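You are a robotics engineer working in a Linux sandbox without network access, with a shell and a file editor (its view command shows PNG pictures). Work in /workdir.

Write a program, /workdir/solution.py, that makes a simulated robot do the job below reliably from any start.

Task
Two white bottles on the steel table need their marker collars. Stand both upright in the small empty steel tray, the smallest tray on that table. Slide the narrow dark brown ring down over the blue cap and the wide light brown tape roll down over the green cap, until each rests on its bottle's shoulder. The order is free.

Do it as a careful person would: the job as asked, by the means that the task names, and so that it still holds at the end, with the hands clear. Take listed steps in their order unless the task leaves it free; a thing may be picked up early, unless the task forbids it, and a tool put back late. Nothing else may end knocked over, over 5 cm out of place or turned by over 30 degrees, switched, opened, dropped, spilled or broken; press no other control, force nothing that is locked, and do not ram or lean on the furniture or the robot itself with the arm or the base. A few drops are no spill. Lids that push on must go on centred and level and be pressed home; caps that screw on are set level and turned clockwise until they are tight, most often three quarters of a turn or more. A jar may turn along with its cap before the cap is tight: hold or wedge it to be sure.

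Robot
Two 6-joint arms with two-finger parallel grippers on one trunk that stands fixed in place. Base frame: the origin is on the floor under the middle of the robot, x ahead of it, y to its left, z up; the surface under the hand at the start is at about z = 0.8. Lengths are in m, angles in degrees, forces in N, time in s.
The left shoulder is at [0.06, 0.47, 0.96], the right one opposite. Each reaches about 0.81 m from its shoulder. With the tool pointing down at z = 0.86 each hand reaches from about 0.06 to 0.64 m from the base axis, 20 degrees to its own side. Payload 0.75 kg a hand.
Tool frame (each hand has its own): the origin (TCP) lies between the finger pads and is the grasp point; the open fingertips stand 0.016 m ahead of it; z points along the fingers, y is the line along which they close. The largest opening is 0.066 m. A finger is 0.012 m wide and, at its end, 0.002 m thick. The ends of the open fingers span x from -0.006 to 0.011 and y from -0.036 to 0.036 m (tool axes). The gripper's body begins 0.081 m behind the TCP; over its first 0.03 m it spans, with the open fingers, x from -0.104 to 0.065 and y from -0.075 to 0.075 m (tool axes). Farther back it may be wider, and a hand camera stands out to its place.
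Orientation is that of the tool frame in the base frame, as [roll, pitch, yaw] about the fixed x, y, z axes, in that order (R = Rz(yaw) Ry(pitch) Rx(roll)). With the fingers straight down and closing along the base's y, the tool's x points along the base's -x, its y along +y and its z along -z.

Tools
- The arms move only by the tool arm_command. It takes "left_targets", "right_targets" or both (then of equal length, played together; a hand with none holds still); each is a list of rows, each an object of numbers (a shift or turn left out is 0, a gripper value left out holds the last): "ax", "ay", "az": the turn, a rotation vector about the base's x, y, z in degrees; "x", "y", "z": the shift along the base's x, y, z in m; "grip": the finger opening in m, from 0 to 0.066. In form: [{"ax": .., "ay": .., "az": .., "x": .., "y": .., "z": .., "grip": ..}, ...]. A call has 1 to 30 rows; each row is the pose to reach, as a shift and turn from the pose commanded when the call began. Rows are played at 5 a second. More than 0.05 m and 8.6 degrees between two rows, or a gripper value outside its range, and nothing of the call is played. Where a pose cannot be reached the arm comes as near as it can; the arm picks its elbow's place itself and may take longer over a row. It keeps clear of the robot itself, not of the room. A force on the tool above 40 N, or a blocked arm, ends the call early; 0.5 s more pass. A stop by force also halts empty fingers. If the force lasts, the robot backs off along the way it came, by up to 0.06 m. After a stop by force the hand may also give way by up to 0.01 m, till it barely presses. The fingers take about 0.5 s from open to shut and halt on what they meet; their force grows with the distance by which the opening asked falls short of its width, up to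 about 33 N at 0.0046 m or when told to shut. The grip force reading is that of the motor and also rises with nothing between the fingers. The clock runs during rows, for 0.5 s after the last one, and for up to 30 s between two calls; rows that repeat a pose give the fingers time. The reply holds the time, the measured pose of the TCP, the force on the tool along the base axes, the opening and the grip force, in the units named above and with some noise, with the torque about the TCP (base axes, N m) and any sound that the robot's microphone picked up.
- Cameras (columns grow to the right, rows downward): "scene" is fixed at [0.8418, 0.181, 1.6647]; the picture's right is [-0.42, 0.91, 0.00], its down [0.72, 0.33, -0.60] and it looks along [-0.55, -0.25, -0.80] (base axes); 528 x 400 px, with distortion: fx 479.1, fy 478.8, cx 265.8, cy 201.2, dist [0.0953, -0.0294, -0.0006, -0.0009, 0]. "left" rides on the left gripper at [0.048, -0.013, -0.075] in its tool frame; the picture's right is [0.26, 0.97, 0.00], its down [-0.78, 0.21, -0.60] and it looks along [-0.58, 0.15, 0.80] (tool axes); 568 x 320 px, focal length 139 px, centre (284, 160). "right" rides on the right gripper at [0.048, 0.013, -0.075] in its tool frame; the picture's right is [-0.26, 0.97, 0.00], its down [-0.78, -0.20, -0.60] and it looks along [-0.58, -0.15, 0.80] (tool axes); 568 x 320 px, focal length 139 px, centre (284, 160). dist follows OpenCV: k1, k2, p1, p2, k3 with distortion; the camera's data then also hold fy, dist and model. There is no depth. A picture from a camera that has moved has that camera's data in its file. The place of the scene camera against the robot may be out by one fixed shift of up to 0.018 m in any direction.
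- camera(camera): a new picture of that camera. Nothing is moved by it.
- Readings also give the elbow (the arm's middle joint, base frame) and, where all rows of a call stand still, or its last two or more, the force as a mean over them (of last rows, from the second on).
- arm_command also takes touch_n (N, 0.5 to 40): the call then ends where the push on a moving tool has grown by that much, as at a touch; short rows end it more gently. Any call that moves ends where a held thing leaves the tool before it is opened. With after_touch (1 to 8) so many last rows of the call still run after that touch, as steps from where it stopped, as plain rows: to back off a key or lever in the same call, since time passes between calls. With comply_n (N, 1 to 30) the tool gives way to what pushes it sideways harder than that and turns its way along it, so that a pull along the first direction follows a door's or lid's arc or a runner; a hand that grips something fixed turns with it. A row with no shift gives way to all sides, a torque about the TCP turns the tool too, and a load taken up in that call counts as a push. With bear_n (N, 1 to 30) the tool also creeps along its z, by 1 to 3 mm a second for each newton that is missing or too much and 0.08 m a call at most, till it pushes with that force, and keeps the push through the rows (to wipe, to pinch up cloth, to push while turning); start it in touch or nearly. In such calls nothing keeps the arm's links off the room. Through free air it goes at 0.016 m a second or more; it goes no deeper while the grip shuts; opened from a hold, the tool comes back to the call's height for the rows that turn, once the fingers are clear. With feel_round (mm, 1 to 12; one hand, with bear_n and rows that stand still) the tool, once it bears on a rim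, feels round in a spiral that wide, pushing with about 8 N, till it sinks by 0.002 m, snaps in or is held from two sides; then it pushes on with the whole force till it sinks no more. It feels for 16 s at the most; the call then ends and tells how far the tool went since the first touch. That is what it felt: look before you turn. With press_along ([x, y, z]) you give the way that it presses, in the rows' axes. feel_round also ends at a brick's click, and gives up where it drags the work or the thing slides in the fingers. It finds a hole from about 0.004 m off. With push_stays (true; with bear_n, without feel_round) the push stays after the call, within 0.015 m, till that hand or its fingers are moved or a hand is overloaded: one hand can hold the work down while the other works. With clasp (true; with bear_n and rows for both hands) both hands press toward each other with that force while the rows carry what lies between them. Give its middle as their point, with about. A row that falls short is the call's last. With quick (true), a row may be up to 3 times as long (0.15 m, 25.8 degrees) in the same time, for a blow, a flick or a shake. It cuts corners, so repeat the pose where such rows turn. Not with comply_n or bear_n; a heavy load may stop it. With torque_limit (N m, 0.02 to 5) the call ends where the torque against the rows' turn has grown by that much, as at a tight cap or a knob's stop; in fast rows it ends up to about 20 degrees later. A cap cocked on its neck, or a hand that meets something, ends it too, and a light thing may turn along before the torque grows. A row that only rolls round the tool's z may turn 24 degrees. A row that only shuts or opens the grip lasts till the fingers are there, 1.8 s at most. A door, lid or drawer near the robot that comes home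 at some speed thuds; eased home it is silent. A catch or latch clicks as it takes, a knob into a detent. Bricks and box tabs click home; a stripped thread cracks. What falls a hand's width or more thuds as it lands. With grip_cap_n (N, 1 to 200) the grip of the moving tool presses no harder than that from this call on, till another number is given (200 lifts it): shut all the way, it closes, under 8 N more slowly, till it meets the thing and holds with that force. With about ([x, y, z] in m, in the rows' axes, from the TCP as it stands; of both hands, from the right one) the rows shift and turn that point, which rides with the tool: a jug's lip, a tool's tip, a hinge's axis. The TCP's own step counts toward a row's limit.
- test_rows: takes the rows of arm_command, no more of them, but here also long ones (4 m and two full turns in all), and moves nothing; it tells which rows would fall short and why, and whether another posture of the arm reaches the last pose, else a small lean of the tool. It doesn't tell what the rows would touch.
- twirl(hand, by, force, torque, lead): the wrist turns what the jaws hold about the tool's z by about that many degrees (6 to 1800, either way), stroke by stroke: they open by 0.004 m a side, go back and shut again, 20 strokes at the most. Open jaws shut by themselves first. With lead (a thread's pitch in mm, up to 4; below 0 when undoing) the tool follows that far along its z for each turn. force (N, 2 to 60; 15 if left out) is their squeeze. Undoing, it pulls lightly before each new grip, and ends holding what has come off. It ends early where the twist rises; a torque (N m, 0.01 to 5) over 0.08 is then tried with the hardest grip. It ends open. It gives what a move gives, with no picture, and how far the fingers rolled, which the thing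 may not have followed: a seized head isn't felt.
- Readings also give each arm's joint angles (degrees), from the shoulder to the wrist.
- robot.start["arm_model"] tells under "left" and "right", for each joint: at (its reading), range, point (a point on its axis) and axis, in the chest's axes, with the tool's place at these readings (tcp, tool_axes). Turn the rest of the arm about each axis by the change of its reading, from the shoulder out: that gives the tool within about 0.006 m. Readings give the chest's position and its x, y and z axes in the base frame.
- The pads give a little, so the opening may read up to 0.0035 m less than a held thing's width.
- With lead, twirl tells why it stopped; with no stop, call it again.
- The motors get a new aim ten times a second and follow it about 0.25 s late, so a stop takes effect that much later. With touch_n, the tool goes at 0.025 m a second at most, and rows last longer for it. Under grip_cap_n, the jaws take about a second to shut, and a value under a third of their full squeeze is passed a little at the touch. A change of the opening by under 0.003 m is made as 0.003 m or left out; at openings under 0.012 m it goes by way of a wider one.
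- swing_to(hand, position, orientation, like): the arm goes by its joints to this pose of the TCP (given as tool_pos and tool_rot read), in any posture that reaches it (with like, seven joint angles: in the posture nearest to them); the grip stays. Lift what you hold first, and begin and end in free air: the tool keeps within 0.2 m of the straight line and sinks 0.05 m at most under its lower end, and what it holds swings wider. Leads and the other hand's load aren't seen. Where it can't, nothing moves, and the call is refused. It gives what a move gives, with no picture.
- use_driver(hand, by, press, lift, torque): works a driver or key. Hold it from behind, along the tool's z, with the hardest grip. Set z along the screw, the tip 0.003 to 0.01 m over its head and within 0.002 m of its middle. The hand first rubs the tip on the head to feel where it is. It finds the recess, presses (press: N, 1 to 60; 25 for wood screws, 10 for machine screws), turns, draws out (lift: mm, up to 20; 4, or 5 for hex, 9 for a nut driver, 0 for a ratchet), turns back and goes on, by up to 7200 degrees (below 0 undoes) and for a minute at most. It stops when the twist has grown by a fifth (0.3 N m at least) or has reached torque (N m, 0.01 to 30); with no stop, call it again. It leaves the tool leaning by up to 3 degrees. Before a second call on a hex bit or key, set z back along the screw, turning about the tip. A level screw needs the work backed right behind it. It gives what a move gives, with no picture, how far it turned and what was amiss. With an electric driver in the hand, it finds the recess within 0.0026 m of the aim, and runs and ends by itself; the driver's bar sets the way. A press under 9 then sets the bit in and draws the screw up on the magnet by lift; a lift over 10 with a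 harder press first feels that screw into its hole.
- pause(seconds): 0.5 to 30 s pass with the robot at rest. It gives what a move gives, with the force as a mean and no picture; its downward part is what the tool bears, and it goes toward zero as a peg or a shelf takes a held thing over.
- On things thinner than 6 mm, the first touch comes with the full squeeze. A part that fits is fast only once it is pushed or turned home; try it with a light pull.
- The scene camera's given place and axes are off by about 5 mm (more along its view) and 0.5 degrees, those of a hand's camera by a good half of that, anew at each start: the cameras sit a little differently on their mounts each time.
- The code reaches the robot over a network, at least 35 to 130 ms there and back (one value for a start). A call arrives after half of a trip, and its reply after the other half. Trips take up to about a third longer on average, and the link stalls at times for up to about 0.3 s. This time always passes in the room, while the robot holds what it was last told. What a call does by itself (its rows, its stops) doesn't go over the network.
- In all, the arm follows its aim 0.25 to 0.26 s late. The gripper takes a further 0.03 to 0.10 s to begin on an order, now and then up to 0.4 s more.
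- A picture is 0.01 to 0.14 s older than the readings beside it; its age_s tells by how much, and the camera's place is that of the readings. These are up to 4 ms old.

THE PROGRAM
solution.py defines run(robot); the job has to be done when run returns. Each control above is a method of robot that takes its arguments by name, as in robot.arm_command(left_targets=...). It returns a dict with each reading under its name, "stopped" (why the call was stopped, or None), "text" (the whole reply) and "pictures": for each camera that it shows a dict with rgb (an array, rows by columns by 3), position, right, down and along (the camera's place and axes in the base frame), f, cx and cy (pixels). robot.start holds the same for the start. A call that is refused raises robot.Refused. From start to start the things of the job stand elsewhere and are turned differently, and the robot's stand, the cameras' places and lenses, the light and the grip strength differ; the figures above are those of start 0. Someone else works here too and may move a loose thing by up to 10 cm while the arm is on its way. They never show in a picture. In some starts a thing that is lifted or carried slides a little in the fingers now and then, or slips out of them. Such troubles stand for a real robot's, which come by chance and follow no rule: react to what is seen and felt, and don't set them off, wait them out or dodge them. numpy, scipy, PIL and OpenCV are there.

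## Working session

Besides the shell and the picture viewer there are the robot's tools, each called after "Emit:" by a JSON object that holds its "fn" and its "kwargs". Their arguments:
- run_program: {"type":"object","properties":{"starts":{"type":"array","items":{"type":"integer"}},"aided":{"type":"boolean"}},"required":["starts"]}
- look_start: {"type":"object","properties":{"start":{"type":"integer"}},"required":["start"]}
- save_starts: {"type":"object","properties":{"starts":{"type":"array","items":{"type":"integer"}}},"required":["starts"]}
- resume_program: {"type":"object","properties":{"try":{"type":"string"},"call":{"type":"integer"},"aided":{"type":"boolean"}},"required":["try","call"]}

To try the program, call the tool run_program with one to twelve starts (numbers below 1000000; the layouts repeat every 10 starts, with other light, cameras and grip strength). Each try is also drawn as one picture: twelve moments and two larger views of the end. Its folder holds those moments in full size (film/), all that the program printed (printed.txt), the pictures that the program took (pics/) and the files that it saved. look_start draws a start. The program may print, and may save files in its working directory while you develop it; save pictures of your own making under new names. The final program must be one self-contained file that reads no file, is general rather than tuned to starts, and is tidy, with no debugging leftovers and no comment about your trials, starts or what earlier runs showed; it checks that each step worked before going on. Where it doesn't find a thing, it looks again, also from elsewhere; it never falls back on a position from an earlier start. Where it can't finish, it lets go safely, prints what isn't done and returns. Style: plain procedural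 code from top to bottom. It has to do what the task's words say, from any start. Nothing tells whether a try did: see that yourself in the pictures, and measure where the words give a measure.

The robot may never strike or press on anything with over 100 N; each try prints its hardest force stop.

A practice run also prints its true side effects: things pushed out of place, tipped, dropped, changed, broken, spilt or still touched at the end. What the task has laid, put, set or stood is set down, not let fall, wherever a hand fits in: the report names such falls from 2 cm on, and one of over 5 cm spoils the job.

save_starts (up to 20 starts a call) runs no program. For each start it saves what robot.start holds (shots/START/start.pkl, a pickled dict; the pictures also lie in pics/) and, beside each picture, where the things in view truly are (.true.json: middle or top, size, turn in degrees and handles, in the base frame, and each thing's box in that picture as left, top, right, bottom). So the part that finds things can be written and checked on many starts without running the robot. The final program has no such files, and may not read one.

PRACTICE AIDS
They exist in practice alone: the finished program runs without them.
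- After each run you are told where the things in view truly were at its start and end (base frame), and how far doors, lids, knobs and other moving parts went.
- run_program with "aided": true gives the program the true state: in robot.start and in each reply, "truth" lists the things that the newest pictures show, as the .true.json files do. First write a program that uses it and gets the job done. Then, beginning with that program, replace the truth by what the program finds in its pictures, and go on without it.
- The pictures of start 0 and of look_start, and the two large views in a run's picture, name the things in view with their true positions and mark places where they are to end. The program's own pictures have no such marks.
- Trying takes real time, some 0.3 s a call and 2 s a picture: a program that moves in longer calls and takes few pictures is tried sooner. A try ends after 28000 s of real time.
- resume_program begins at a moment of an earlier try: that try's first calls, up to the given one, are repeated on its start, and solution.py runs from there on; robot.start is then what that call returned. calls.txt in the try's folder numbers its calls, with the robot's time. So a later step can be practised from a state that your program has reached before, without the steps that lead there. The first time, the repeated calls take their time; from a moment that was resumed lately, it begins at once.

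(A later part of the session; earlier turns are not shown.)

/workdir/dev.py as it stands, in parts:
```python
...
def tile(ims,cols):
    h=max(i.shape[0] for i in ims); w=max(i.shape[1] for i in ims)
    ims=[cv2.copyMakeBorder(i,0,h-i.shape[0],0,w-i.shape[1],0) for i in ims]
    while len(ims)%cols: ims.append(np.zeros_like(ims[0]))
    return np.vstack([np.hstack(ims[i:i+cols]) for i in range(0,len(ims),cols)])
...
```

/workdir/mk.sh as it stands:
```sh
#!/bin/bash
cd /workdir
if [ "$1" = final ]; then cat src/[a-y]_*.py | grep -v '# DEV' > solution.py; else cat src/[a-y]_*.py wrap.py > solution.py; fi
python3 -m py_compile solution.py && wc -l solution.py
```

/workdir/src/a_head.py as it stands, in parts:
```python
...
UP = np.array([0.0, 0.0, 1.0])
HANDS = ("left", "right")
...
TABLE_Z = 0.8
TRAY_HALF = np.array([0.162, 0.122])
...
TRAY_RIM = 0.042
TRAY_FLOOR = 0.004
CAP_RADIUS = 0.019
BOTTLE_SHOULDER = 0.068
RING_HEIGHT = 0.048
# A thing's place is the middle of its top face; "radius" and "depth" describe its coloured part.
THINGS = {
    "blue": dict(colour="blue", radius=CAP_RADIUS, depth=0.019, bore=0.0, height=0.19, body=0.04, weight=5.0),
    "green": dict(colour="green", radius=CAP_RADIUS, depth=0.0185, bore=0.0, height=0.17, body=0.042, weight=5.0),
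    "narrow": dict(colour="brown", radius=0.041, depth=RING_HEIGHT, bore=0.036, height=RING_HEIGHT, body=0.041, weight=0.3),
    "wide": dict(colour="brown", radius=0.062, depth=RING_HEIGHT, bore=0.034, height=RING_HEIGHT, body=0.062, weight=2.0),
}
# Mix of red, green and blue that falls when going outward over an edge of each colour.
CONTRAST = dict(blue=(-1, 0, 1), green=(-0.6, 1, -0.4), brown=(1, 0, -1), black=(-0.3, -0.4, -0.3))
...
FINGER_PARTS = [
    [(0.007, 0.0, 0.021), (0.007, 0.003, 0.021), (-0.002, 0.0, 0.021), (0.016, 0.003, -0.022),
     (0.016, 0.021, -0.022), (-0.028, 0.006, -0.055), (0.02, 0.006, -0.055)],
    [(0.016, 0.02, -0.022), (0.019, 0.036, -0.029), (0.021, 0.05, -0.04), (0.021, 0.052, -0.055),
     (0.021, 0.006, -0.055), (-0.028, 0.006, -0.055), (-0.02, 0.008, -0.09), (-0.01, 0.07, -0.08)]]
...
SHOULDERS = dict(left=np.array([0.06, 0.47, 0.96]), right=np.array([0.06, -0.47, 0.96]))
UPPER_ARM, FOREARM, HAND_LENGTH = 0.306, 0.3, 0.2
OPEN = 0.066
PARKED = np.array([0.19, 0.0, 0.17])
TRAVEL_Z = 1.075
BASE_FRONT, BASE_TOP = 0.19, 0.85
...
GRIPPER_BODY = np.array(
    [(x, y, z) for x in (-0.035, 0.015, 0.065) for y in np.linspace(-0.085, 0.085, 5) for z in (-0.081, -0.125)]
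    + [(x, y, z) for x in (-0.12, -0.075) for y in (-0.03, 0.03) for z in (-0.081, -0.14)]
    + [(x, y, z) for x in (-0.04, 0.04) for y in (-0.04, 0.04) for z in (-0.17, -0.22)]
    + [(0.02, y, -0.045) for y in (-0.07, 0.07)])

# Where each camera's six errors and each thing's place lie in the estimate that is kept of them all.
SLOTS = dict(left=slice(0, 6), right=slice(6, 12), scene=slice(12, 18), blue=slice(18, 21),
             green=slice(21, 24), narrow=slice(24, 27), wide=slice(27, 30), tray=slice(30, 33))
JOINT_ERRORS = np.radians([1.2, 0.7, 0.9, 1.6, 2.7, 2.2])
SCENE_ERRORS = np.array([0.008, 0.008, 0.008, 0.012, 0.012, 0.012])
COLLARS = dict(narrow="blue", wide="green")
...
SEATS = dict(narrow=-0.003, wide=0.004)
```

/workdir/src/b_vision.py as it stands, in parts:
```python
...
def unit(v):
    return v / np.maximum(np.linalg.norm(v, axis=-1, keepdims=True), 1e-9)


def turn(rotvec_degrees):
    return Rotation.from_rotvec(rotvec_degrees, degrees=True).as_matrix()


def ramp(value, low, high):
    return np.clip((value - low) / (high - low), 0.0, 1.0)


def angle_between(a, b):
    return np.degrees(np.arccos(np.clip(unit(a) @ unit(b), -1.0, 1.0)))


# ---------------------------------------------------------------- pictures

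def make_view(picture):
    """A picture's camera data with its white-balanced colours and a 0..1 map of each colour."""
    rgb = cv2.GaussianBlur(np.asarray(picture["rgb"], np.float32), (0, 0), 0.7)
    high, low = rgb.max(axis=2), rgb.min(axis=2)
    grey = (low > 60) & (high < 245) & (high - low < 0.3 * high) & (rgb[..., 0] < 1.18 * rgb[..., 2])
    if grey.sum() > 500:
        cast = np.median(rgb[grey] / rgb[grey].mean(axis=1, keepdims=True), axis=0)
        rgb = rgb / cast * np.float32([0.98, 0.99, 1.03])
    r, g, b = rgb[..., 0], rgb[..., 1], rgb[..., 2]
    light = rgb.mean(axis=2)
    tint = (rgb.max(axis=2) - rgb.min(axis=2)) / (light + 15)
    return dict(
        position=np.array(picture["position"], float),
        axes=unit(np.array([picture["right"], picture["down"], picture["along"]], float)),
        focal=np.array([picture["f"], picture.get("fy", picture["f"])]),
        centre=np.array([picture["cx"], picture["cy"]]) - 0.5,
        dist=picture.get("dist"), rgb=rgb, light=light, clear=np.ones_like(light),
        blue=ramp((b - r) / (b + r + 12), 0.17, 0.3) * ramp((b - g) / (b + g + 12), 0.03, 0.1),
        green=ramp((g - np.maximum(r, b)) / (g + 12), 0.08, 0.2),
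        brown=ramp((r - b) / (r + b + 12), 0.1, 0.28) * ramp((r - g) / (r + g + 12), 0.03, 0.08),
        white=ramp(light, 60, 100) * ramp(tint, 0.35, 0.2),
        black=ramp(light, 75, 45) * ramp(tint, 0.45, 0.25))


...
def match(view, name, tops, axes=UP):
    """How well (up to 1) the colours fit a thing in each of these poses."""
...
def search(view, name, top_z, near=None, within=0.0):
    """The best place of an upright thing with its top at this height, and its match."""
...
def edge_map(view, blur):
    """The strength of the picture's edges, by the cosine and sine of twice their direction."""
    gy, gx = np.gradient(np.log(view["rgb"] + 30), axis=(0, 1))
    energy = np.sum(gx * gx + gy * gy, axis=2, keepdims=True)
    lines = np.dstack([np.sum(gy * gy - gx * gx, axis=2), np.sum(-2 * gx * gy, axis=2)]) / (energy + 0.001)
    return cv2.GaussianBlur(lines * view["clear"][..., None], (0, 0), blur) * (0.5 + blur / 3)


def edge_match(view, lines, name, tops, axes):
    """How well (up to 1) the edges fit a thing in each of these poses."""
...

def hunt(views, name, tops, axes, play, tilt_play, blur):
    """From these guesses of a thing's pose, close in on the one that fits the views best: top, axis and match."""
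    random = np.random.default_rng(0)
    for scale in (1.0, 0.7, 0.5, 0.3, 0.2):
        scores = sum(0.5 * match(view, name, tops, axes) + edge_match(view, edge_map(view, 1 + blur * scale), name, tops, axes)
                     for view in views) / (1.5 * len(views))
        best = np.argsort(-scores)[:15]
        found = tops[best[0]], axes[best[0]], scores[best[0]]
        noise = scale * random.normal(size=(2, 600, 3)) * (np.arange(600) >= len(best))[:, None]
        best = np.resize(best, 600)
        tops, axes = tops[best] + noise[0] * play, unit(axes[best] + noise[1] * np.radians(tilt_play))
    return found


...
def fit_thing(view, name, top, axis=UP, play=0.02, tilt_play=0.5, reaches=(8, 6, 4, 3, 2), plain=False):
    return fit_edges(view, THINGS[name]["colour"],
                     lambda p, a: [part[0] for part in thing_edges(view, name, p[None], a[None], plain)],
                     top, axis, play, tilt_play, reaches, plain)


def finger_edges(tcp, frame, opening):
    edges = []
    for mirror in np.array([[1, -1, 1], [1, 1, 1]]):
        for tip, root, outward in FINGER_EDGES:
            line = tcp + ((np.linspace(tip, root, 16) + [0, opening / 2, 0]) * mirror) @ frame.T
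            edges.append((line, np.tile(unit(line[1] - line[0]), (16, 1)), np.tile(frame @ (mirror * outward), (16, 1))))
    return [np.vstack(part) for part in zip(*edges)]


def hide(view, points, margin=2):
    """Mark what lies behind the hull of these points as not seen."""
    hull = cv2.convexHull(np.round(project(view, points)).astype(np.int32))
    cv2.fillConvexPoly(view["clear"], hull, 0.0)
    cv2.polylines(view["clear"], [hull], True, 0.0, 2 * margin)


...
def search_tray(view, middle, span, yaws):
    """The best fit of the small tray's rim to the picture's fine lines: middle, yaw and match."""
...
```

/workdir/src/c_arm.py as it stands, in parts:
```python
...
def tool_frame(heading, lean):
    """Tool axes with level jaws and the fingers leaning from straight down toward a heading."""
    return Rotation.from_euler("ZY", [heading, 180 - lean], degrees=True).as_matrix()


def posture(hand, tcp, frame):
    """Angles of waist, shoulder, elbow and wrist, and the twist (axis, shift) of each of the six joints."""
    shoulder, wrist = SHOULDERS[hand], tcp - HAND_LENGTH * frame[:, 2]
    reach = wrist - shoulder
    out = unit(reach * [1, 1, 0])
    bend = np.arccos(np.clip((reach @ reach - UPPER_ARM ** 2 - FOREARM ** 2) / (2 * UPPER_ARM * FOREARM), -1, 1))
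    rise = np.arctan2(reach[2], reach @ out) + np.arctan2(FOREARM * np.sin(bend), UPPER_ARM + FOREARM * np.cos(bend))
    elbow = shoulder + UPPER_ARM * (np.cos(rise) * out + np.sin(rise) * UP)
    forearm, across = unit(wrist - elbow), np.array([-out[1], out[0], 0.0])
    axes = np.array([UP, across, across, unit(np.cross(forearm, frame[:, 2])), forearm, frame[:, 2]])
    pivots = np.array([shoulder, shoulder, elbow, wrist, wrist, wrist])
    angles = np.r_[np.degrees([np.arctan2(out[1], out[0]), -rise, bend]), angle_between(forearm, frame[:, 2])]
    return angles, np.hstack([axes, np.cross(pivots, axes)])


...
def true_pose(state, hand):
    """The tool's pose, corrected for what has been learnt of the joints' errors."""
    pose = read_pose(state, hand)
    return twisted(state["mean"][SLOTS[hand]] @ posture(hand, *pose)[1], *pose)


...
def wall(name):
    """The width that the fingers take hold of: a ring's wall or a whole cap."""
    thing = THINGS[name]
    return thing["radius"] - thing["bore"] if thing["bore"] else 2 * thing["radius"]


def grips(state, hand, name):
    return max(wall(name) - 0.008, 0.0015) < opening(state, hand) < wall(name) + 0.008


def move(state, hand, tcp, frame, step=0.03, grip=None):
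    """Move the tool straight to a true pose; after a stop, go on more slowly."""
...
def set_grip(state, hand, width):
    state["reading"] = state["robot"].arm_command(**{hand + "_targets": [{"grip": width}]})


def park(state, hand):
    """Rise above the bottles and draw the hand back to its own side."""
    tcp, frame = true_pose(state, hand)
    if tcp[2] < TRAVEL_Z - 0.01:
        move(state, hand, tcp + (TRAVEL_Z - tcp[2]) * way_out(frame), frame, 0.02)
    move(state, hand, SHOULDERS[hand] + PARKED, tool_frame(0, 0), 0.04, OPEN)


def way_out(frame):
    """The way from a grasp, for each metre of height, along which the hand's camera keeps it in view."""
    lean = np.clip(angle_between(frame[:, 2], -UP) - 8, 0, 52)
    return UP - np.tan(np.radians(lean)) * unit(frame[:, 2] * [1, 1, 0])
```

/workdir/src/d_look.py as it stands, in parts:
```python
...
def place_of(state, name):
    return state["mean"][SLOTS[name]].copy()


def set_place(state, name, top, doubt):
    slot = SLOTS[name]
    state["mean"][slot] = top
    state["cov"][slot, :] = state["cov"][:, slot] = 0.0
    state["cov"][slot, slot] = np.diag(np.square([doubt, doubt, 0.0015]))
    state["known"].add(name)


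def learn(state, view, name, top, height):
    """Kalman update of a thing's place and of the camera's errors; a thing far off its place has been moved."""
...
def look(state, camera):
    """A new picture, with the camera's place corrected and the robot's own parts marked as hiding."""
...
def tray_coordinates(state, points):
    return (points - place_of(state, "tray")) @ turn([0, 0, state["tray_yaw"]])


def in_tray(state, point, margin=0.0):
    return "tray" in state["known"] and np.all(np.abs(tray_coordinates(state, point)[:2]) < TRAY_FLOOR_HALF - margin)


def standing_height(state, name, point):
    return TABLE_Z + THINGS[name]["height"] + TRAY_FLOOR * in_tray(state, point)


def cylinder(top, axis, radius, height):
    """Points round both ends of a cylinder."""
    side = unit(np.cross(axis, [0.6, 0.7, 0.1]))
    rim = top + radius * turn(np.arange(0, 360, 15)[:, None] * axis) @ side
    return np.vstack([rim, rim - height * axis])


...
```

```bash
cd /workdir && python3 - <<'E'
s=open('src/b_vision.py').read()
s=s.replace('''        white=ramp(light, 60, 100) * ramp(tint, 0.35, 0.2),
''','''        warm=ramp((r - b) / (r + b + 12), -0.02, 0.1),
''')
s=s.replace('''# ---------------------------------------------------------------- pictures
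''','''def turn_onto(a, b, part=1.0):
    """The shortest turn from one direction onto another, or a part of that turn."""
    return turn(part * angle_between(a, b) * unit(np.cross(a, b)))


def flat(v):
    return v * [1.0, 1.0, 0.0]


def at_height(point, z):
    return np.array([point[0], point[1], z])


def cylinder(top, axis, radius, height):
    """Points round both ends of a cylinder."""
    rim = top + radius * turn_onto(UP, axis) @ turn(np.arange(0, 360, 15)[:, None] * UP) @ [1.0, 0.0, 0.0]
    return np.vstack([rim, rim - height * axis])


# ---------------------------------------------------------------- pictures
''')
s=s.replace('''def finger_edges(''','''def fit_held(view, name, top, axis):
    """Fit a thing that may have slid between the fingers, all in tool axes: top, axis and share of edges found."""
    view = dict(view, brown=view["warm"])
    fits = []
    for x, tilt, z in ((0, 0, 0), (5, 0, 0), (-5, 0, 0), (0, 0, 6), (0, 0, -6), (0, 10, 0), (0, -10, 0)):
        rough = fit_thing(view, name, top + [x / 1000, 0, z / 1000], turn([0, tilt, 0]) @ axis,
                          [0.008, 0.002, 0.008], 8, (24, 20, 16, 12, 10, 8, 6, 4, 3))
        fits.append(fit_thing(view, name, rough[0], rough[1], [0.002, 0.001, 0.002], 2, (6, 4, 3, 2), True))
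    return max(fits, key=lambda fit: fit[2] - 10 * np.linalg.norm(fit[0] - top) - angle_between(fit[1], axis) / 200)


def finger_edges(''')
s=s.replace('''        scores = sum(0.5 * match(view, name, tops, axes) + edge_match(view, edge_map(view, 1 + blur * scale), name, tops, axes)
                     for view in views) / (1.5 * len(views))
''','''        scores = sum(match(view, name, tops, axes) + edge_match(view, edge_map(view, 0.7 + 2 * scale), name, tops, axes)
                     for view in views)
''').replace("def hunt(views, name, tops, axes, play, tilt_play, blur):","def hunt(views, name, tops, axes, play, tilt_play):")
open('src/b_vision.py','w').write(s)
s=open('src/a_head.py').read()
s=s.replace('''
    + [(0.02, y, -0.045) for y in (-0.07, 0.07)])''',')')
s+='''# Places on the table that a hand looks down on when something is missing.
LOOKOUTS = [np.array([x, y, TABLE_Z]) for y in (0.1, -0.1, 0.4, -0.4) for x in (0.52, 0.3)]
'''
open('src/a_head.py','w').write(s)
s=open('src/c_arm.py').read()
a=s.index('def park(')
s=s[:a]+'''def way_out(frame):
    """The way from a grasp, for each metre of height, along which the hand's camera keeps it in view."""
    lean = np.clip(angle_between(frame[:, 2], -UP) - 8, 0, 52)
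    return UP - np.tan(np.radians(lean)) * unit(flat(frame[:, 2]))


def park(state, hand):
    """Rise above the bottles and draw the hand back to its own side."""
    tcp, frame = true_pose(state, hand)
    if tcp[2] < TRAVEL_Z - 0.015:
        tcp = tcp + min(TRAVEL_Z - tcp[2], 0.05) * way_out(frame)
        move(state, hand, tcp, frame, 0.02)
    if tcp[2] < TRAVEL_Z - 0.015:
        move(state, hand, at_height(tcp, TRAVEL_Z), frame)
    move(state, hand, SHOULDERS[hand] + PARKED, tool_frame(0, 0), 0.04, OPEN)
'''
s=s.replace('unit(reach * [1, 1, 0])','unit(flat(reach))')
open('src/c_arm.py','w').write(s)

s=open('src/d_look.py').read()
s=s.replace('''def set_place(state, name, top, doubt):
    slot = SLOTS[name]
''','''def upright(state, name):
    return state["axes"][name][2] == 1.0


def set_place(state, name, top, doubt, axis=UP):
    slot = SLOTS[name]
''').replace('''    state["known"].add(name)
''','''    state["axes"][name] = axis
''').replace('state["known"]','state["axes"]')
a=s.index('def cylinder(')
s=s[:a]+'''def hide_thing(state, view, name):
    thing = THINGS[name]
    hide(view, cylinder(place_of(state, name), state["axes"][name], thing["radius"], thing["depth"]), 1)


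def spot(state, view, name, within=None):
    """Look for an upright thing in a view, near its known place or anywhere, and take in its place."""
    near = place_of(state, name) if within else None
    height = near[2] if within else TABLE_Z + THINGS[name]["height"]
    top, score = search(view, name, height, near, within)
    if score < 0.3:
        return False
    if view["camera"] == "scene":
        top, axis, share = fit_thing(view, name, top, UP, [0.02, 0.02, 1e-4], 1.5, (3, 2, 2))
    else:
        top, axis, share = fit_thing(view, name, top, UP, 0.03, 3)
    print("  spot", view["camera"], name, top, "%.2f %.2f %.0f" % (score, share, angle_between(axis, UP)))  # DEV
    off_height = abs(top[2] - height) - 0.08 * np.linalg.norm(top - view["position"])
    if share < 0.35 or score + share < 0.9 or off_height > 0.012 or angle_between(axis, UP) > 14:
        return False
    learn(state, view, name, top, height if name in state["done"] else standing_height(state, name, top))
    hide_thing(state, view, name)
    return True


def follow(state, view, name, within):
    """Measure a tilted thing anew, near its known pose."""
    shifts = np.array(np.meshgrid(np.linspace(-1, 1, 15), np.linspace(-1, 1, 15), (-0.2, 0, 0.2))).reshape(3, -1).T
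    axis = state["axes"][name]
    top = hunt([view], name, place_of(state, name) + within * shifts, np.tile(axis, (len(shifts), 1)), 0.003, 0)[0]
    top, axis, share = fit_thing(view, name, top, axis, 0.01, 4)
    print("  follow", name, top, axis, "%.2f" % share)  # DEV
    if share < 0.35:
        return False
    top, axis, _ = fit_thing(view, name, top, axis, 0.002, 3, (6, 4, 3, 2), True)
    set_place(state, name, top, 0.01, axis)
    return True


def spot_tray(state, view):
    """Look for the tray where it was and, in case it has been moved or isn't known yet, all over the table."""
    middle, yaw, score = search_tray(view, np.array([0.55, 0.0]), (0.27, 0.45), range(0, 180, 3))
    found = score > 0.5
    if "tray" in state["axes"]:
        unmoved = search_tray(view, place_of(state, "tray")[:2], (0.015, 0.015), state["tray_yaw"] + np.arange(-2, 3))
        if unmoved[2] > (score - 0.12 if found else 0.25):
            (middle, yaw, score), found = unmoved, True
    print("  tray", view["camera"], middle, yaw, "%.2f" % score)  # DEV
    if found:
        learn(state, view, "tray", at_height(middle, TABLE_Z + TRAY_RIM), TABLE_Z + TRAY_RIM)
        state["tray_yaw"] = yaw
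    return found


def look_down_on(state, place):
    """A view of a place from above, by the nearer hand, which is then parked again."""
    hand = min(HANDS, key=lambda hand: np.linalg.norm(place - SHOULDERS[hand]))
    reach = flat(place - SHOULDERS[hand])
    radius = np.clip(np.linalg.norm(reach) - 0.05, 0.24, 0.45)
    lean = np.clip(np.degrees(np.arctan2(np.linalg.norm(reach) - radius, 0.3)), 0, 35)
    frame = tool_frame(np.degrees(np.arctan2(reach[1], reach[0])), lean)
    move(state, hand, at_height(SHOULDERS[hand] + radius * unit(reach), TRAVEL_Z + 0.035), frame, 0.04)
    view = look(state, hand)
    park(state, hand)
    return view


def resting_poses(state, views, name):
    """Poses in which a thing could stand, lean or lie along the lines of sight to its colour."""
    thing = THINGS[name]
    tilts, headings = np.radians(np.meshgrid(np.arange(0, 91 if thing["bore"] else 106, 15), np.arange(0, 360, 6)))
    axes = np.dstack([np.sin(tilts) * np.cos(headings), np.sin(tilts) * np.sin(headings), np.cos(tilts)]).reshape(-1, 3)
    heights = thing["body"] * np.hypot(axes[:, 0], axes[:, 1]) + (thing["height"] - thing["depth"] / 2) * axes[:, 2]
    heights = TABLE_Z + TRAY_FLOOR / 2 + np.maximum(heights, thing["radius"] * (not thing["bore"]))
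    middles = []
    for view in views:
        for height in (heights[0], heights[-1]):
            top, score = search(view, name, height + thing["depth"] / 2)
            if score > 0.15:
                sight = at_height(top, height) - view["position"]
                middles.append(view["position"] + np.outer((heights - view["position"][2]) / sight[2], sight))
    if COLLARS.get(name) in state["done"]:
        middles += [np.tile(place_of(state, COLLARS[name]) - drop * UP, (len(axes), 1)) for drop in (0.0, 0.022)]
    axes = np.tile(axes, (len(middles), 1))
    return np.reshape(middles, (-1, 3)) + thing["depth"] / 2 * axes, axes


def inspect(state, name, found):
    """Find a missing or fallen thing in whatever pose, by the scene camera together with a hand's."""
    others = [other for other in found if other in COLLARS]
    scene = look(state, "scene")
    for other in others:
        hide_thing(state, scene, other)
    rough, score = search(scene, name, TABLE_Z + 0.03 + THINGS[name]["height"] / 2)
    for place in [rough] * int(score > 0.25) + [place_of(state, name)] * (name in state["axes"]) + LOOKOUTS:
        views = [look_down_on(state, place), look(state, "scene")]
        for view in views:
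            for other in others:
                hide_thing(state, view, other)
        tops, axes = resting_poses(state, views, name)
        if len(tops):
            top, axis, score = hunt(views, name, tops, axes, 0.005, 6)
            share = fit_thing(views[0], name, top, axis, 0.01, 3, (4, 3, 2))[2]
            print("  INSPECT", name, top, axis, "%.2f %.2f" % (score, share))  # DEV
            if score > 0.7 and share > 0.45:
                if angle_between(axis, UP) < 12 and abs(top[2] - standing_height(state, name, top)) < 0.025:
                    top, axis = at_height(top, standing_height(state, name, top)), UP
                set_place(state, name, top, 0.01, axis)
                return True
    return False


def seated(state, ring):
    """Whether a ring, as last seen, lies level round its bottle's neck and down on the shoulder."""
    miss = place_of(state, ring) - place_of(state, COLLARS[ring]) - SEATS[ring] * UP
    return np.linalg.norm(flat(miss)) < 0.018 and abs(miss[2]) < 0.012 and angle_between(state["axes"][ring], UP) < 14


def survey(state):
    """With the hands parked, find all things and strike out what no longer holds; the names of those found."""
    view, found, done = look(state, "scene"), set(), state["done"]
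    for name in sorted(("blue", "green", "wide", "narrow"), key=lambda name: name not in done & set(COLLARS)):
        if name not in found | state["doubted"] and spot(state, view, name, 0.12 if name in state["axes"] else None):
            found.add(name)
            if name in done and name in COLLARS and seated(state, name):
                found.add(COLLARS[name])
    if spot_tray(state, view) or any(spot_tray(state, look_down_on(state, place)) for place in LOOKOUTS[::2]):
        found.add("tray")
    for name in ("blue", "green", "wide", "narrow"):
        if name not in found and state["failures"][name] < MAX_FAILURES:
            if inspect(state, name, found):
                found.add(name)
            else:
                state["failures"][name] += 2
    state["doubted"] -= found
    for ring, bottle in COLLARS.items():
        if not (bottle in found and upright(state, bottle) and in_tray(state, place_of(state, bottle), 0.03)):
            done.discard(bottle)
        if bottle in done and ring in found and seated(state, ring):
            state["axes"][ring] = UP
            done.add(ring)
        else:
            done.discard(ring)
    return found
'''
open('src/d_look.py','w').write(s)
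open('src/a_head.py','a').write('MAX_FAILURES = 6\n')
E
cat > src/e_plan.py <<'E'


# ---------------------------------------------------------------- planning

def grasp_offset(name, side, frame):
    """From the TCP to the top of an upright thing held by its cap or, on one side, by its wall."""
    thing = THINGS[name]
    return 0.005 * frame[:, 2] + side * (thing["radius"] + thing["bore"]) / 2 * frame[:, 1] + 0.01 * UP


def on_a_bottle(name, top):
    return name in COLLARS and top[2] > TABLE_Z + 3 * RING_HEIGHT


def approach_opening(name, top):
    return min(wall(name) + (0.014 if on_a_bottle(name, top) else 0.034), OPEN)


def carry_height(name):
    """The height of a carried thing's top: a bottle just clears the tray's rim, a ring the bottles."""
    below = TRAY_FLOOR + THINGS["blue"]["height"] if name in COLLARS else TRAY_RIM
    return TABLE_Z + below + 0.02 + THINGS[name]["height"]


def beside_cap(name, side, frame):
    """From above a cap to where a held ring leaves it in plain view."""
    return side * (THINGS[name]["radius"] + 0.036) * unit(flat(frame[:, 1]))


def raised(name, top, axis, part):
    """A tilted thing's top when it is raised part way to upright about its lowest edge, and that turn."""
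    edge = top - THINGS[name]["height"] * axis + THINGS[name]["body"] * unit(np.cross(axis, np.cross(axis, UP)))
    raising = turn_onto(axis, UP, part)
    return edge + raising @ (top - edge), raising


def clearance(state, points, apart_from):
    """How far each point lies from the tray's rim, the robot's base and the known things."""
    outside = np.abs(tray_coordinates(state, points)[:, :2]) - TRAY_HALF + 0.01
    gaps = [np.maximum(np.abs(outside.max(axis=1)) - 0.01, points[:, 2] - TABLE_Z - TRAY_RIM),
            np.maximum(points[:, 0] - BASE_FRONT, points[:, 2] - BASE_TOP)]
    for name in set(state["axes"]) - {"tray", apart_from}:
        thing, offsets = THINGS[name], points - place_of(state, name)
        along = offsets @ state["axes"][name]
        radial = np.sqrt(np.abs(np.sum(offsets ** 2, axis=1) - along ** 2))
        gaps += [np.maximum.reduce([radial - radius, along + drop, -along - thing["height"]])
                 for radius, drop in ((thing["radius"], 0.0), (thing["body"], 0.035))]
    return np.min(gaps, axis=0)


def strain(state, hand, tcp, frame, name):
    """How awkward a pose is: stretched, cramped, with a straight or rolled wrist, or close to other things."""
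    angles, twists = posture(hand, tcp, frame)
    reach = tcp - HAND_LENGTH * frame[:, 2] - SHOULDERS[hand]
    finger = np.vstack(FINGER_PARTS) + [0, approach_opening(name, tcp) / 2, 0]
    points = tcp + np.vstack([GRIPPER_BODY, finger, finger * [1, -1, 1]]) @ frame.T
    gaps = np.minimum(clearance(state, points, name), points[:, 2] - TABLE_Z)
    excess = [(np.linalg.norm(reach) - 0.53) / 0.012,
              (0.19 - np.linalg.norm(flat(reach))) / 0.02,
              (28 - angles[3]) / 5,
              (angles[3] - 112) / 3,
              (angle_between(twists[2, :3], twists[3, :3]) - 50) / 25,
              (angle_between(twists[3, :3], frame[:, 1]) - 100) / 15,
              (abs(frame[2, 1]) - 0.15) / 0.15,
              (0.03 - gaps[:len(GRIPPER_BODY)].min()) / 0.006,
              (0.015 - gaps[len(GRIPPER_BODY):].min()) / 0.004 * (not on_a_bottle(name, tcp))]
    return np.sum(np.maximum(excess, 0) ** 2)


def best_frame(state, grasp, top, axis=UP):
    """The cost and the tool's axes, for the thing upright, with which a grasp best takes or leaves it here."""
    name, reach = grasp["name"], top - SHOULDERS[grasp["hand"]]
    tilted = axis[2] < 1.0
    best = (np.inf, None)
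    for swing in sorted(range(-180, 180, 15) if tilted else range(-90, 91, 15), key=abs):
        frame = tool_frame(np.degrees(np.arctan2(reach[1], reach[0])) + swing, grasp["lean"])
        offset, tilt = grasp_offset(name, grasp["side"], frame), turn_onto(UP, axis)
        above = at_height(raised(name, top, axis, 1.0)[0], carry_height(name)) - offset
        stations = [(above, frame), (top - tilt @ offset, tilt @ frame),
                    (top + tilt @ (0.08 * way_out(frame) - offset), tilt @ frame)]
        if tilted:
            halfway, raising = raised(name, top, axis, 0.5)
            stations += [(halfway - raising @ tilt @ offset, raising @ tilt @ frame),
                         (at_height(stations[2][0], TRAVEL_Z), tilt @ frame)]
        if on_a_bottle(name, top):
            stations.append((above + beside_cap(name, grasp["side"], frame), frame))
        cost = turning = (swing / (150 if tilted else 50)) ** 2
        for station in stations:
            if cost < min(best[0], MAX_STRAIN):
                cost = max(cost, turning + strain(state, grasp["hand"], *station, name))
        if cost < min(best[0], MAX_STRAIN):
            best = (cost, frame)
    return best


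def plan_grasp(state, name, top, axis, goal):
    """The hand, lean and side of a ring with which a thing in this pose is best brought to a goal."""
    poses = [(top, axis)]
    if name in COLLARS and axis[2] < 0.3:
        poses.append((top - RING_HEIGHT * axis, -axis))
    best = dict(cost=np.inf)
    for hand, camera_side in zip(HANDS, (-1, 1)):
        for side in (camera_side, -camera_side) if name in COLLARS else (0,):
            for lean in range(10, 46 if name in COLLARS else 66, 5):
                grasp = dict(name=name, hand=hand, side=side, lean=lean)
                cost = ((lean - 15) / (15 if name in COLLARS else 30)) ** 2 + (side == -camera_side)
                if cost < best["cost"]:
                    cost += best_frame(state, grasp, goal)[0]
                for pose in poses if cost < best["cost"] else ():
                    taking, frame = best_frame(state, grasp, *pose)
                    if cost + taking < best["cost"]:
                        best = dict(grasp, cost=cost + taking, pose=pose, frame=frame)
    return best


def goal_of(state, name):
    """Where a thing's top is to end: a ring's on its bottle, a bottle's in the tray, with room for its collar."""
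    if name in COLLARS:
        return place_of(state, COLLARS[name]) + SEATS[name] * UP
    along, across = turn([0, 0, state["tray_yaw"]]).T[:2]
    middle = at_height(place_of(state, "tray"), TABLE_Z + TRAY_FLOOR + THINGS[name]["height"])
    along, across = along * np.sign(along[1]), -across * np.sign(across[0])
    places = np.array([middle + a * along + b * across for a in (0.07, -0.07, 0.08, -0.08) for b in (0.036, -0.036)])
    costs = np.linalg.norm(places - places[0 if name == "blue" else 2], axis=1)
    for other in set(state["axes"]) - {"tray", name}:
        if in_tray(state, place_of(state, other)):
            costs += 20 * np.maximum(0.125 - np.linalg.norm(flat(places - place_of(state, other)), axis=1), 0)
    return places[costs.argmin()]


def free_places(state, name, near):
    """Places on the table where a thing can stand well clear of all else, the nearest first."""
    places = np.array([(x, y, TABLE_Z + 0.02) for x in state["table_from"] + np.arange(0.03, 0.2, 0.03)
                       for y in np.arange(-0.39, 0.4, 0.03)])
    places = places[clearance(state, places, name) > THINGS[name]["body"] + 0.035]
    places = [at_height(place, TABLE_Z + THINGS[name]["height"]) for place in places if not in_tray(state, place)]
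    return sorted(places, key=lambda place: np.linalg.norm(flat(place - near)))


def choose_grasp(state, name):
    """A grasp to bring a thing to its goal or else to a stopover, from where another grasp does."""
    top, axis, goal = place_of(state, name), state["axes"][name], goal_of(state, name)
    best = dict(plan_grasp(state, name, top, axis, goal), stopover=None)
    between = np.array([state["table_from"], 0.0, 0.0])
    for place in free_places(state, name, between)[:6:2] + free_places(state, name, top)[:1]:
        if best["cost"] > 12 and not (upright(state, name) and np.linalg.norm(place - top) < 0.05):
            grasp = dict(plan_grasp(state, name, top, axis, place), stopover=place)
            grasp["cost"] += 10 + plan_grasp(state, name, place, UP, goal)["cost"]
            best = min(best, grasp, key=lambda option: option["cost"])
    if not np.isfinite(best["cost"]):
        raise RuntimeError("no hand can take it")
    return best


def way_round(state, name, source, goal):
    """Places to pass so that a carried bottle keeps clear of what stands higher than the tray's rim."""
    places, way = [], flat(goal - source)
    for other in set(state["axes"]) - {"tray", name}:
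        lying = flat(state["axes"][other]) * THINGS[other]["height"] / 2
        middle = at_height(place_of(state, other) - lying, source[2])
        part = (middle - source) @ way / max(way @ way, 1e-9)
        aside = source + part * way - middle
        room = THINGS[name]["body"] + THINGS[other]["body"] + np.linalg.norm(lying) + 0.035
        if place_of(state, other)[2] + np.linalg.norm(lying) > TABLE_Z + 0.06 and 0 < part < 1 and aside @ aside < room ** 2:
            places += [middle + room * (unit(aside) + shift * unit(way)) for shift in (-0.4, 0.4)]
    return sorted(places, key=lambda place: place @ way)
E
cat > src/f_job.py <<'E'


# ---------------------------------------------------------------- handling

def held_top(state, hand):
    tcp, frame = true_pose(state, hand)
    return tcp + frame @ state[hand]["offset"]


def look_at_held(state, hand):
    """Measure how the held thing lies in the fingers; the view, with that thing marked as hiding."""
    arm, view = state[hand], look(state, hand)
    thing = THINGS[arm["holds"]]
    tcp, frame = true_pose(state, hand)
    from_tool = dict(view, position=(view["position"] - tcp) @ frame, axes=view["axes"] @ frame)
    offset, axis, share = fit_held(from_tool, arm["holds"], arm["offset"], arm["axis"])
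    print("  held", arm["holds"], "slid", np.round((offset - arm["offset"]) * 1000), "%.0f" % angle_between(axis, arm["axis"]), tcp + frame @ offset, "tilt %.0f %.2f" % (angle_between(frame @ axis, UP), share))  # DEV
    if share > 0.3:
        arm.update(offset=offset, axis=axis)
    hide(view, cylinder(held_top(state, hand), frame @ arm["axis"], thing["body"], thing["height"]))
    return view


def bring(state, hand, top, frame, step):
    """Move the top of the held thing to a place."""
    move(state, hand, top - frame @ state[hand]["offset"], frame, step)


def close_in(state, grasp):
    """Bring the open fingers round a thing in steps, each checked by the hand's camera."""
    name, hand = grasp["name"], grasp["hand"]
    top, axis = grasp["pose"]
    if not upright(state, name):
        set_place(state, name, top, 0.01, axis)
    tilt, width = turn_onto(UP, axis), approach_opening(name, top)
    frame, out = tilt @ grasp["frame"], tilt @ way_out(grasp["frame"])
    offset = tilt @ grasp_offset(name, grasp["side"], grasp["frame"])
    hover = top - offset + 0.08 * out
    if hover[2] < TRAVEL_Z - 0.015:
        move(state, hand, at_height(hover, TRAVEL_Z), frame, 0.04)
    for height, step, within, tolerance in ((0.08, 0.03, 0.05, 0.025), (0.035, 0.015, 0.025, 0.007), (0.0, 0.012, 0.015, 0.004)):
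        for _ in range(3):
            move(state, hand, place_of(state, name) - offset + height * out, frame, step, width)
            if not (spot if upright(state, name) else follow)(state, look(state, hand), name, within):
                raise RuntimeError("it is no longer where it was")
            miss = np.linalg.norm(place_of(state, name) - offset + height * out - true_pose(state, hand)[0])
            if miss < tolerance:
                break
        if miss > 2 * tolerance:
            raise RuntimeError("the fingers could not be lined up with it")


def pick_up(state, grasp):
    """Grip a thing, raise it upright if it has fallen, and lift it."""
    name, hand = grasp["name"], grasp["hand"]
    close_in(state, grasp)
    top, axis = place_of(state, name), state["axes"][name]
    set_grip(state, hand, 0.0)
    if not grips(state, hand, name):
        set_grip(state, hand, approach_opening(name, top))
        raise RuntimeError("the fingers missed it")
    frame = true_pose(state, hand)[1]
    state[hand].update(holds=name, offset=grasp_offset(name, grasp["side"], grasp["frame"]) @ grasp["frame"], axis=axis @ frame)
    top = held_top(state, hand)
    if name not in COLLARS:
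        for part in np.linspace(0, 1, int(angle_between(axis, UP) / 14) + 1)[1:]:
            place, raising = raised(name, top, axis, part)
            bring(state, hand, place, raising @ frame, 0.012)
            look_at_held(state, hand)
    lifted = at_height(raised(name, top, axis, float(name not in COLLARS))[0], carry_height(name))
    bring(state, hand, lifted, turn_onto(axis, UP) @ frame, 0.018)
    look_at_held(state, hand)


def carry(state, grasp, goal, beside=False):
    """Carry the held thing to above a goal, or beside that, as level as the arm allows; the tool's axes there."""
    name, hand = grasp["name"], grasp["hand"]
    arm, above = state[hand], at_height(goal, carry_height(name))
    frame = best_frame(state, grasp, goal)[1]
    if frame is None:
        raise RuntimeError("its place is out of reach")
    frames = [turn_onto(frame @ arm["axis"], UP, part) @ frame for part in np.linspace(0, 0.9, 7)]
    frame = min(frames, key=lambda frame: (angle_between(frame @ arm["axis"], UP) / 2) ** 2
                + strain(state, hand, above - frame @ arm["offset"], frame, name))
    if name not in COLLARS:
        for place in way_round(state, name, at_height(held_top(state, hand), above[2]), above):
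            bring(state, hand, place, frame, 0.012)
    bring(state, hand, above + beside * beside_cap(name, grasp["side"], frame), frame, 0.02 if name in COLLARS else 0.012)
    return frame


def let_go(state, hand, height):
    """Open the fingers just clear of the thing, draw them out and see that it stays."""
    name, state[hand]["holds"] = state[hand]["holds"], None
    set_place(state, name, at_height(held_top(state, hand), height), 0.01)
    tcp, frame = true_pose(state, hand)
    set_grip(state, hand, wall(name) + 0.009 if name in COLLARS else OPEN)
    move(state, hand, tcp + 0.06 * way_out(frame), frame, 0.012)
    if not spot(state, look(state, hand), name, 0.03):
        raise RuntimeError("it did not stay as it was put")


def stand_down(state, grasp, place=None):
    """Stand the held thing at a place on the table or else at its place in the tray."""
    name, hand = grasp["name"], grasp["hand"]
    for _ in range(3):
        frame = carry(state, grasp, goal_of(state, name) if place is None else place)
        look_at_held(state, hand)
        spot_tray(state, look(state, "scene"))
        goal = goal_of(state, name) if place is None else place
        if np.linalg.norm(flat(goal - held_top(state, hand))) < 0.012 and angle_between(frame @ state[hand]["axis"], UP) < 6:
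            break
    bring(state, hand, goal + 0.012 * UP, frame, 0.01)
    bring(state, hand, goal - 0.005 * UP, frame, 0.006)
    look_at_held(state, hand)
    if held_top(state, hand)[2] > goal[2] + 0.015:
        raise RuntimeError("it came to rest on something")
    let_go(state, hand, goal[2])


def slide_on(state, grasp):
    """Hold the ring beside its cap, measure both, and lower it over the cap onto the shoulder."""
    name, hand = grasp["name"], grasp["hand"]
    for _ in range(4):
        frame = carry(state, grasp, goal_of(state, name), True)
        expected = goal_of(state, name)
        if not spot(state, look_at_held(state, hand), COLLARS[name], 0.05):
            spot(state, look(state, "scene"), COLLARS[name], 0.12)
            continue
        goal = goal_of(state, name)
        if np.linalg.norm(goal - expected) > 0.015 or angle_between(frame @ state[hand]["axis"], UP) > 9:
            continue
        bring(state, hand, at_height(goal, carry_height(name)), frame, 0.015)
        bring(state, hand, goal + (RING_HEIGHT + 0.012) * UP, frame, 0.01)
        for height in (0.025, -0.004):
            bring(state, hand, goal + height * UP, frame, 0.008)
            look_at_held(state, hand)
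            if held_top(state, hand)[2] > goal[2] + max(height, 0) + 0.01:
                break
        else:
            let_go(state, hand, goal[2])
            return
        bring(state, hand, at_height(goal, carry_height(name)), frame, 0.012)
    raise RuntimeError("it could not be lined up with the cap")


def give_way(state, grasp):
    """After a trouble, set down what the hand still holds and park the hand."""
    name, hand = grasp["name"], grasp["hand"]
    for _ in range(3):
        try:
            if state[hand]["holds"]:
                top = held_top(state, hand)
                bring(state, hand, at_height(top, carry_height(name)), true_pose(state, hand)[1], 0.012)
                places = free_places(state, name, top)[:30:3] + [raised(name, *grasp["pose"], 1.0)[0]]
                stand_down(state, grasp, min(places, key=lambda place: best_frame(state, grasp, place)[0]))
            park(state, hand)
            return
        except (RuntimeError, state["robot"].Refused) as trouble:
            print("TROUBLE give way", trouble)  # DEV
            print(f"While clearing the {hand} hand: {trouble}.")


def handle(state, name):
    """One go at bringing a thing to its goal, or to a stopover on the way there."""
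    grasp = None
    try:
        grasp = choose_grasp(state, name)
        print("PLAN", name, grasp["hand"], grasp["side"], grasp["lean"], "%.1f" % grasp["cost"], grasp["stopover"])  # DEV
        pick_up(state, grasp)
        if grasp["stopover"] is None and name in COLLARS:
            slide_on(state, grasp)
        else:
            stand_down(state, grasp, grasp["stopover"])
        if grasp["stopover"] is None:
            state["done"].add(name)
    except (RuntimeError, state["robot"].Refused) as trouble:
        print("TROUBLE", name, trouble)  # DEV
        print(f"The {THINGS[name]['title']}: {trouble}.")
        state["failures"][name] += 1
        state["doubted"].add(name)
    if grasp:
        give_way(state, grasp)


def run(robot):
    state = dict(robot=robot, reading=robot.start, axes={}, tray_yaw=0.0, table_from=None, done=set(), doubted=set(),
                 failures=dict.fromkeys(THINGS, 0), mean=np.zeros(33),
                 cov=np.diag(np.r_[JOINT_ERRORS, JOINT_ERRORS, SCENE_ERRORS, np.ones(15)] ** 2))
    for hand in HANDS:
        state[hand] = dict(play=np.zeros(4), load=0.0, holds=None, mount=None)
        park(state, hand)
        look(state, hand)
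    for _ in range(MAX_ROUNDS):
        found = survey(state)
        ready = [name for name in ("green", "blue", "wide", "narrow")
                 if name in found - state["done"] and state["failures"][name] < MAX_FAILURES
                 and (COLLARS[name] in state["done"] if name in COLLARS else "tray" in found)]
        print("ROUND", sorted(found), ready)  # DEV
        if not ready:
            break
        if state["table_from"] is None:
            state["table_from"] = min(place_of(state, name)[0] for name in found)
        handle(state, min(ready, key=lambda name: state["failures"][name] // 3))
    undone = [THINGS[name]["title"] for name in THINGS if name not in state["done"]]
    print("Not done: " + ", ".join(undone) + "." if undone else "Both bottles stand in the tray with their collars on.")
E
python3 - <<'E'
s=open('/workdir/src/a_head.py').read()
a=s.index('THINGS = {'); b=s.index('# Mix of red')
s=s[:a]+'''THINGS = dict(
    blue=dict(title="bottle with the blue cap", colour="blue", radius=0.019, bore=0.0, depth=0.019,
              height=0.19, body=0.04, weight=5.0),
    green=dict(title="bottle with the green cap", colour="green", radius=0.019, bore=0.0, depth=0.0185,
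               height=0.17, body=0.042, weight=5.0),
    wide=dict(title="wide tape roll", colour="brown", radius=0.062, bore=0.034, depth=RING_HEIGHT,
              height=RING_HEIGHT, body=0.062, weight=2.0),
    narrow=dict(title="narrow ring", colour="brown", radius=0.041, bore=0.036, depth=RING_HEIGHT,
                height=RING_HEIGHT, body=0.041, weight=0.3))
'''+s[b:]+'MAX_ROUNDS = 20\nMAX_STRAIN = 30\n'
open('/workdir/src/a_head.py','w').write(s.replace('CAP_RADIUS = 0.019\n',''))
s=open('/workdir/src/d_look.py').read()
s=s.replace('height if name in state["done"] else','height if on_a_bottle(name, top) else')
open('/workdir/src/d_look.py','w').write(s)
E
./mk.sh
```

```text
1147 solution.py
```

Emit:
{"fn": "run_program", "kwargs": {"starts": [1,8], "aided": true}}

```text
start 1: the program ran to its end; ended at 123 s after 96 calls; force stops 0; side effects: none; picture: runs/011_start1/film.png
truly, at the start (base frame, m): saline bottle middle [0.414, 0.379, 0.895], turned -87.0 degrees; steel tray top [0.536, 0.136, 0.804], turned 100.0 degrees; nearly spent tape roll middle [0.253, 0.389, 0.824], turned 84.0 degrees; peptone bottle middle [0.39, -0.173, 0.885], turned -79.0 degrees; spare tape roll middle [0.269, 0.083, 0.824], turned 100.0 degrees; steel freezing tray middle [0.536, 0.136, 0.821], turned 100.0 degrees
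truly, at the end (base frame, m): saline bottle middle [0.49, 0.194, 0.899], turned -105.0 degrees; steel tray top [0.536, 0.136, 0.804], turned 100.0 degrees; nearly spent tape roll middle [0.49, 0.196, 0.967], turned 119.0 degrees; peptone bottle middle [0.53, 0.061, 0.889], turned -25.0 degrees; spare tape roll middle [0.524, 0.066, 0.954], turned -164.0 degrees
truly, parts that move: third carton left flap turns from 90 (shut) to 0 (open) degrees: -0 at the start, -0 to -0 on the way, -0 at the end

start 8: the program ran to its end; ended at 115 s after 96 calls; force stops 0; side effects: none; picture: runs/011_start8/film.png
truly, at the start (base frame, m): saline bottle middle [0.381, 0.052, 0.895], turned 102.0 degrees; steel tray top [0.506, -0.175, 0.804], turned -93.0 degrees; nearly spent tape roll middle [0.263, -0.079, 0.824], turned 102.0 degrees; peptone bottle middle [0.373, -0.474, 0.885], turned 147.0 degrees; spare tape roll middle [0.3, -0.27, 0.824], turned -90.0 degrees
truly, at the end (base frame, m): saline bottle middle [0.474, -0.102, 0.899], turned 85.0 degrees; steel tray top [0.506, -0.175, 0.804], turned -93.0 degrees; nearly spent tape roll middle [0.472, -0.104, 0.967], turned 126.0 degrees; peptone bottle middle [0.466, -0.239, 0.889], turned 176.0 degrees; spare tape roll middle [0.467, -0.239, 0.954], turned -82.0 degrees
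truly, parts that move: third carton front flap turns from 90 (shut) to 0 (open) degrees: 0 at the start, 0 to 0 on the way, 0 at the end; third carton left flap turns from 90 (shut) to 0 (open) degrees: -0 at the start, -0 to -0 on the way, -0 at the end
```

Emit:
{"fn": "resume_program", "kwargs": {"try": "010_start1", "call": 20, "aided": true}}

```text
start 1: the program ran to its end; ended at 196 s after 132 calls; force stops 12, the hardest at 40 N; side effects: reagent tipped; reagent was dropped, not set down; picture: runs/012_start1/film.png
truly, at the start (base frame, m): saline bottle middle [0.414, 0.379, 0.895], turned -87.0 degrees; steel tray top [0.536, 0.136, 0.804], turned 100.0 degrees; nearly spent tape roll middle [0.253, 0.389, 0.824], turned 84.0 degrees; peptone bottle middle [0.39, -0.173, 0.885], turned -79.0 degrees; spare tape roll middle [0.269, 0.083, 0.824], turned 100.0 degrees; steel freezing tray middle [0.536, 0.136, 0.821], turned 100.0 degrees
truly, at the end (base frame, m): saline bottle middle [0.491, 0.195, 0.899], turned -109.0 degrees; steel tray top [0.536, 0.136, 0.804], turned 100.0 degrees; nearly spent tape roll middle [0.489, 0.197, 0.967], turned 123.0 degrees; peptone bottle middle [0.371, 0.007, 0.841], turned 6.0 degrees; spare tape roll middle [0.243, 0.133, 0.824], turned 107.0 degrees
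truly, parts that move: third carton left flap turns from 90 (shut) to 0 (open) degrees: -0 at the start, -0 to -0 on the way, -0 at the end
TROUBLE green it is no longer where it was
TROUBLE green no hand can take it
TROUBLE green no hand can take it
#40 l t=72 n=8 [0.5682, 0.1562, 1.0398] F3 w 0.037 stopped in row 1 (left hand): the force on the tool passed
#41 l t=73 n=16 [0.5657, 0.158, 1.0206] F30 w 0.037 stopped in row 3 (left hand): the force on the tool passed
#42 l t=74 n=30 [0.5645, 0.1589, 1.024] F24 w 0.037 stopped in row 3 (left hand): the force on the tool passed
TROUBLE blue the arm was stopped
The bottle with the blue cap: the arm was stopped.
#43 l t=76 n=2 [0.5665, 0.1574, 1.0444] F11 w 0.037 stopped in row 2 (lef
```

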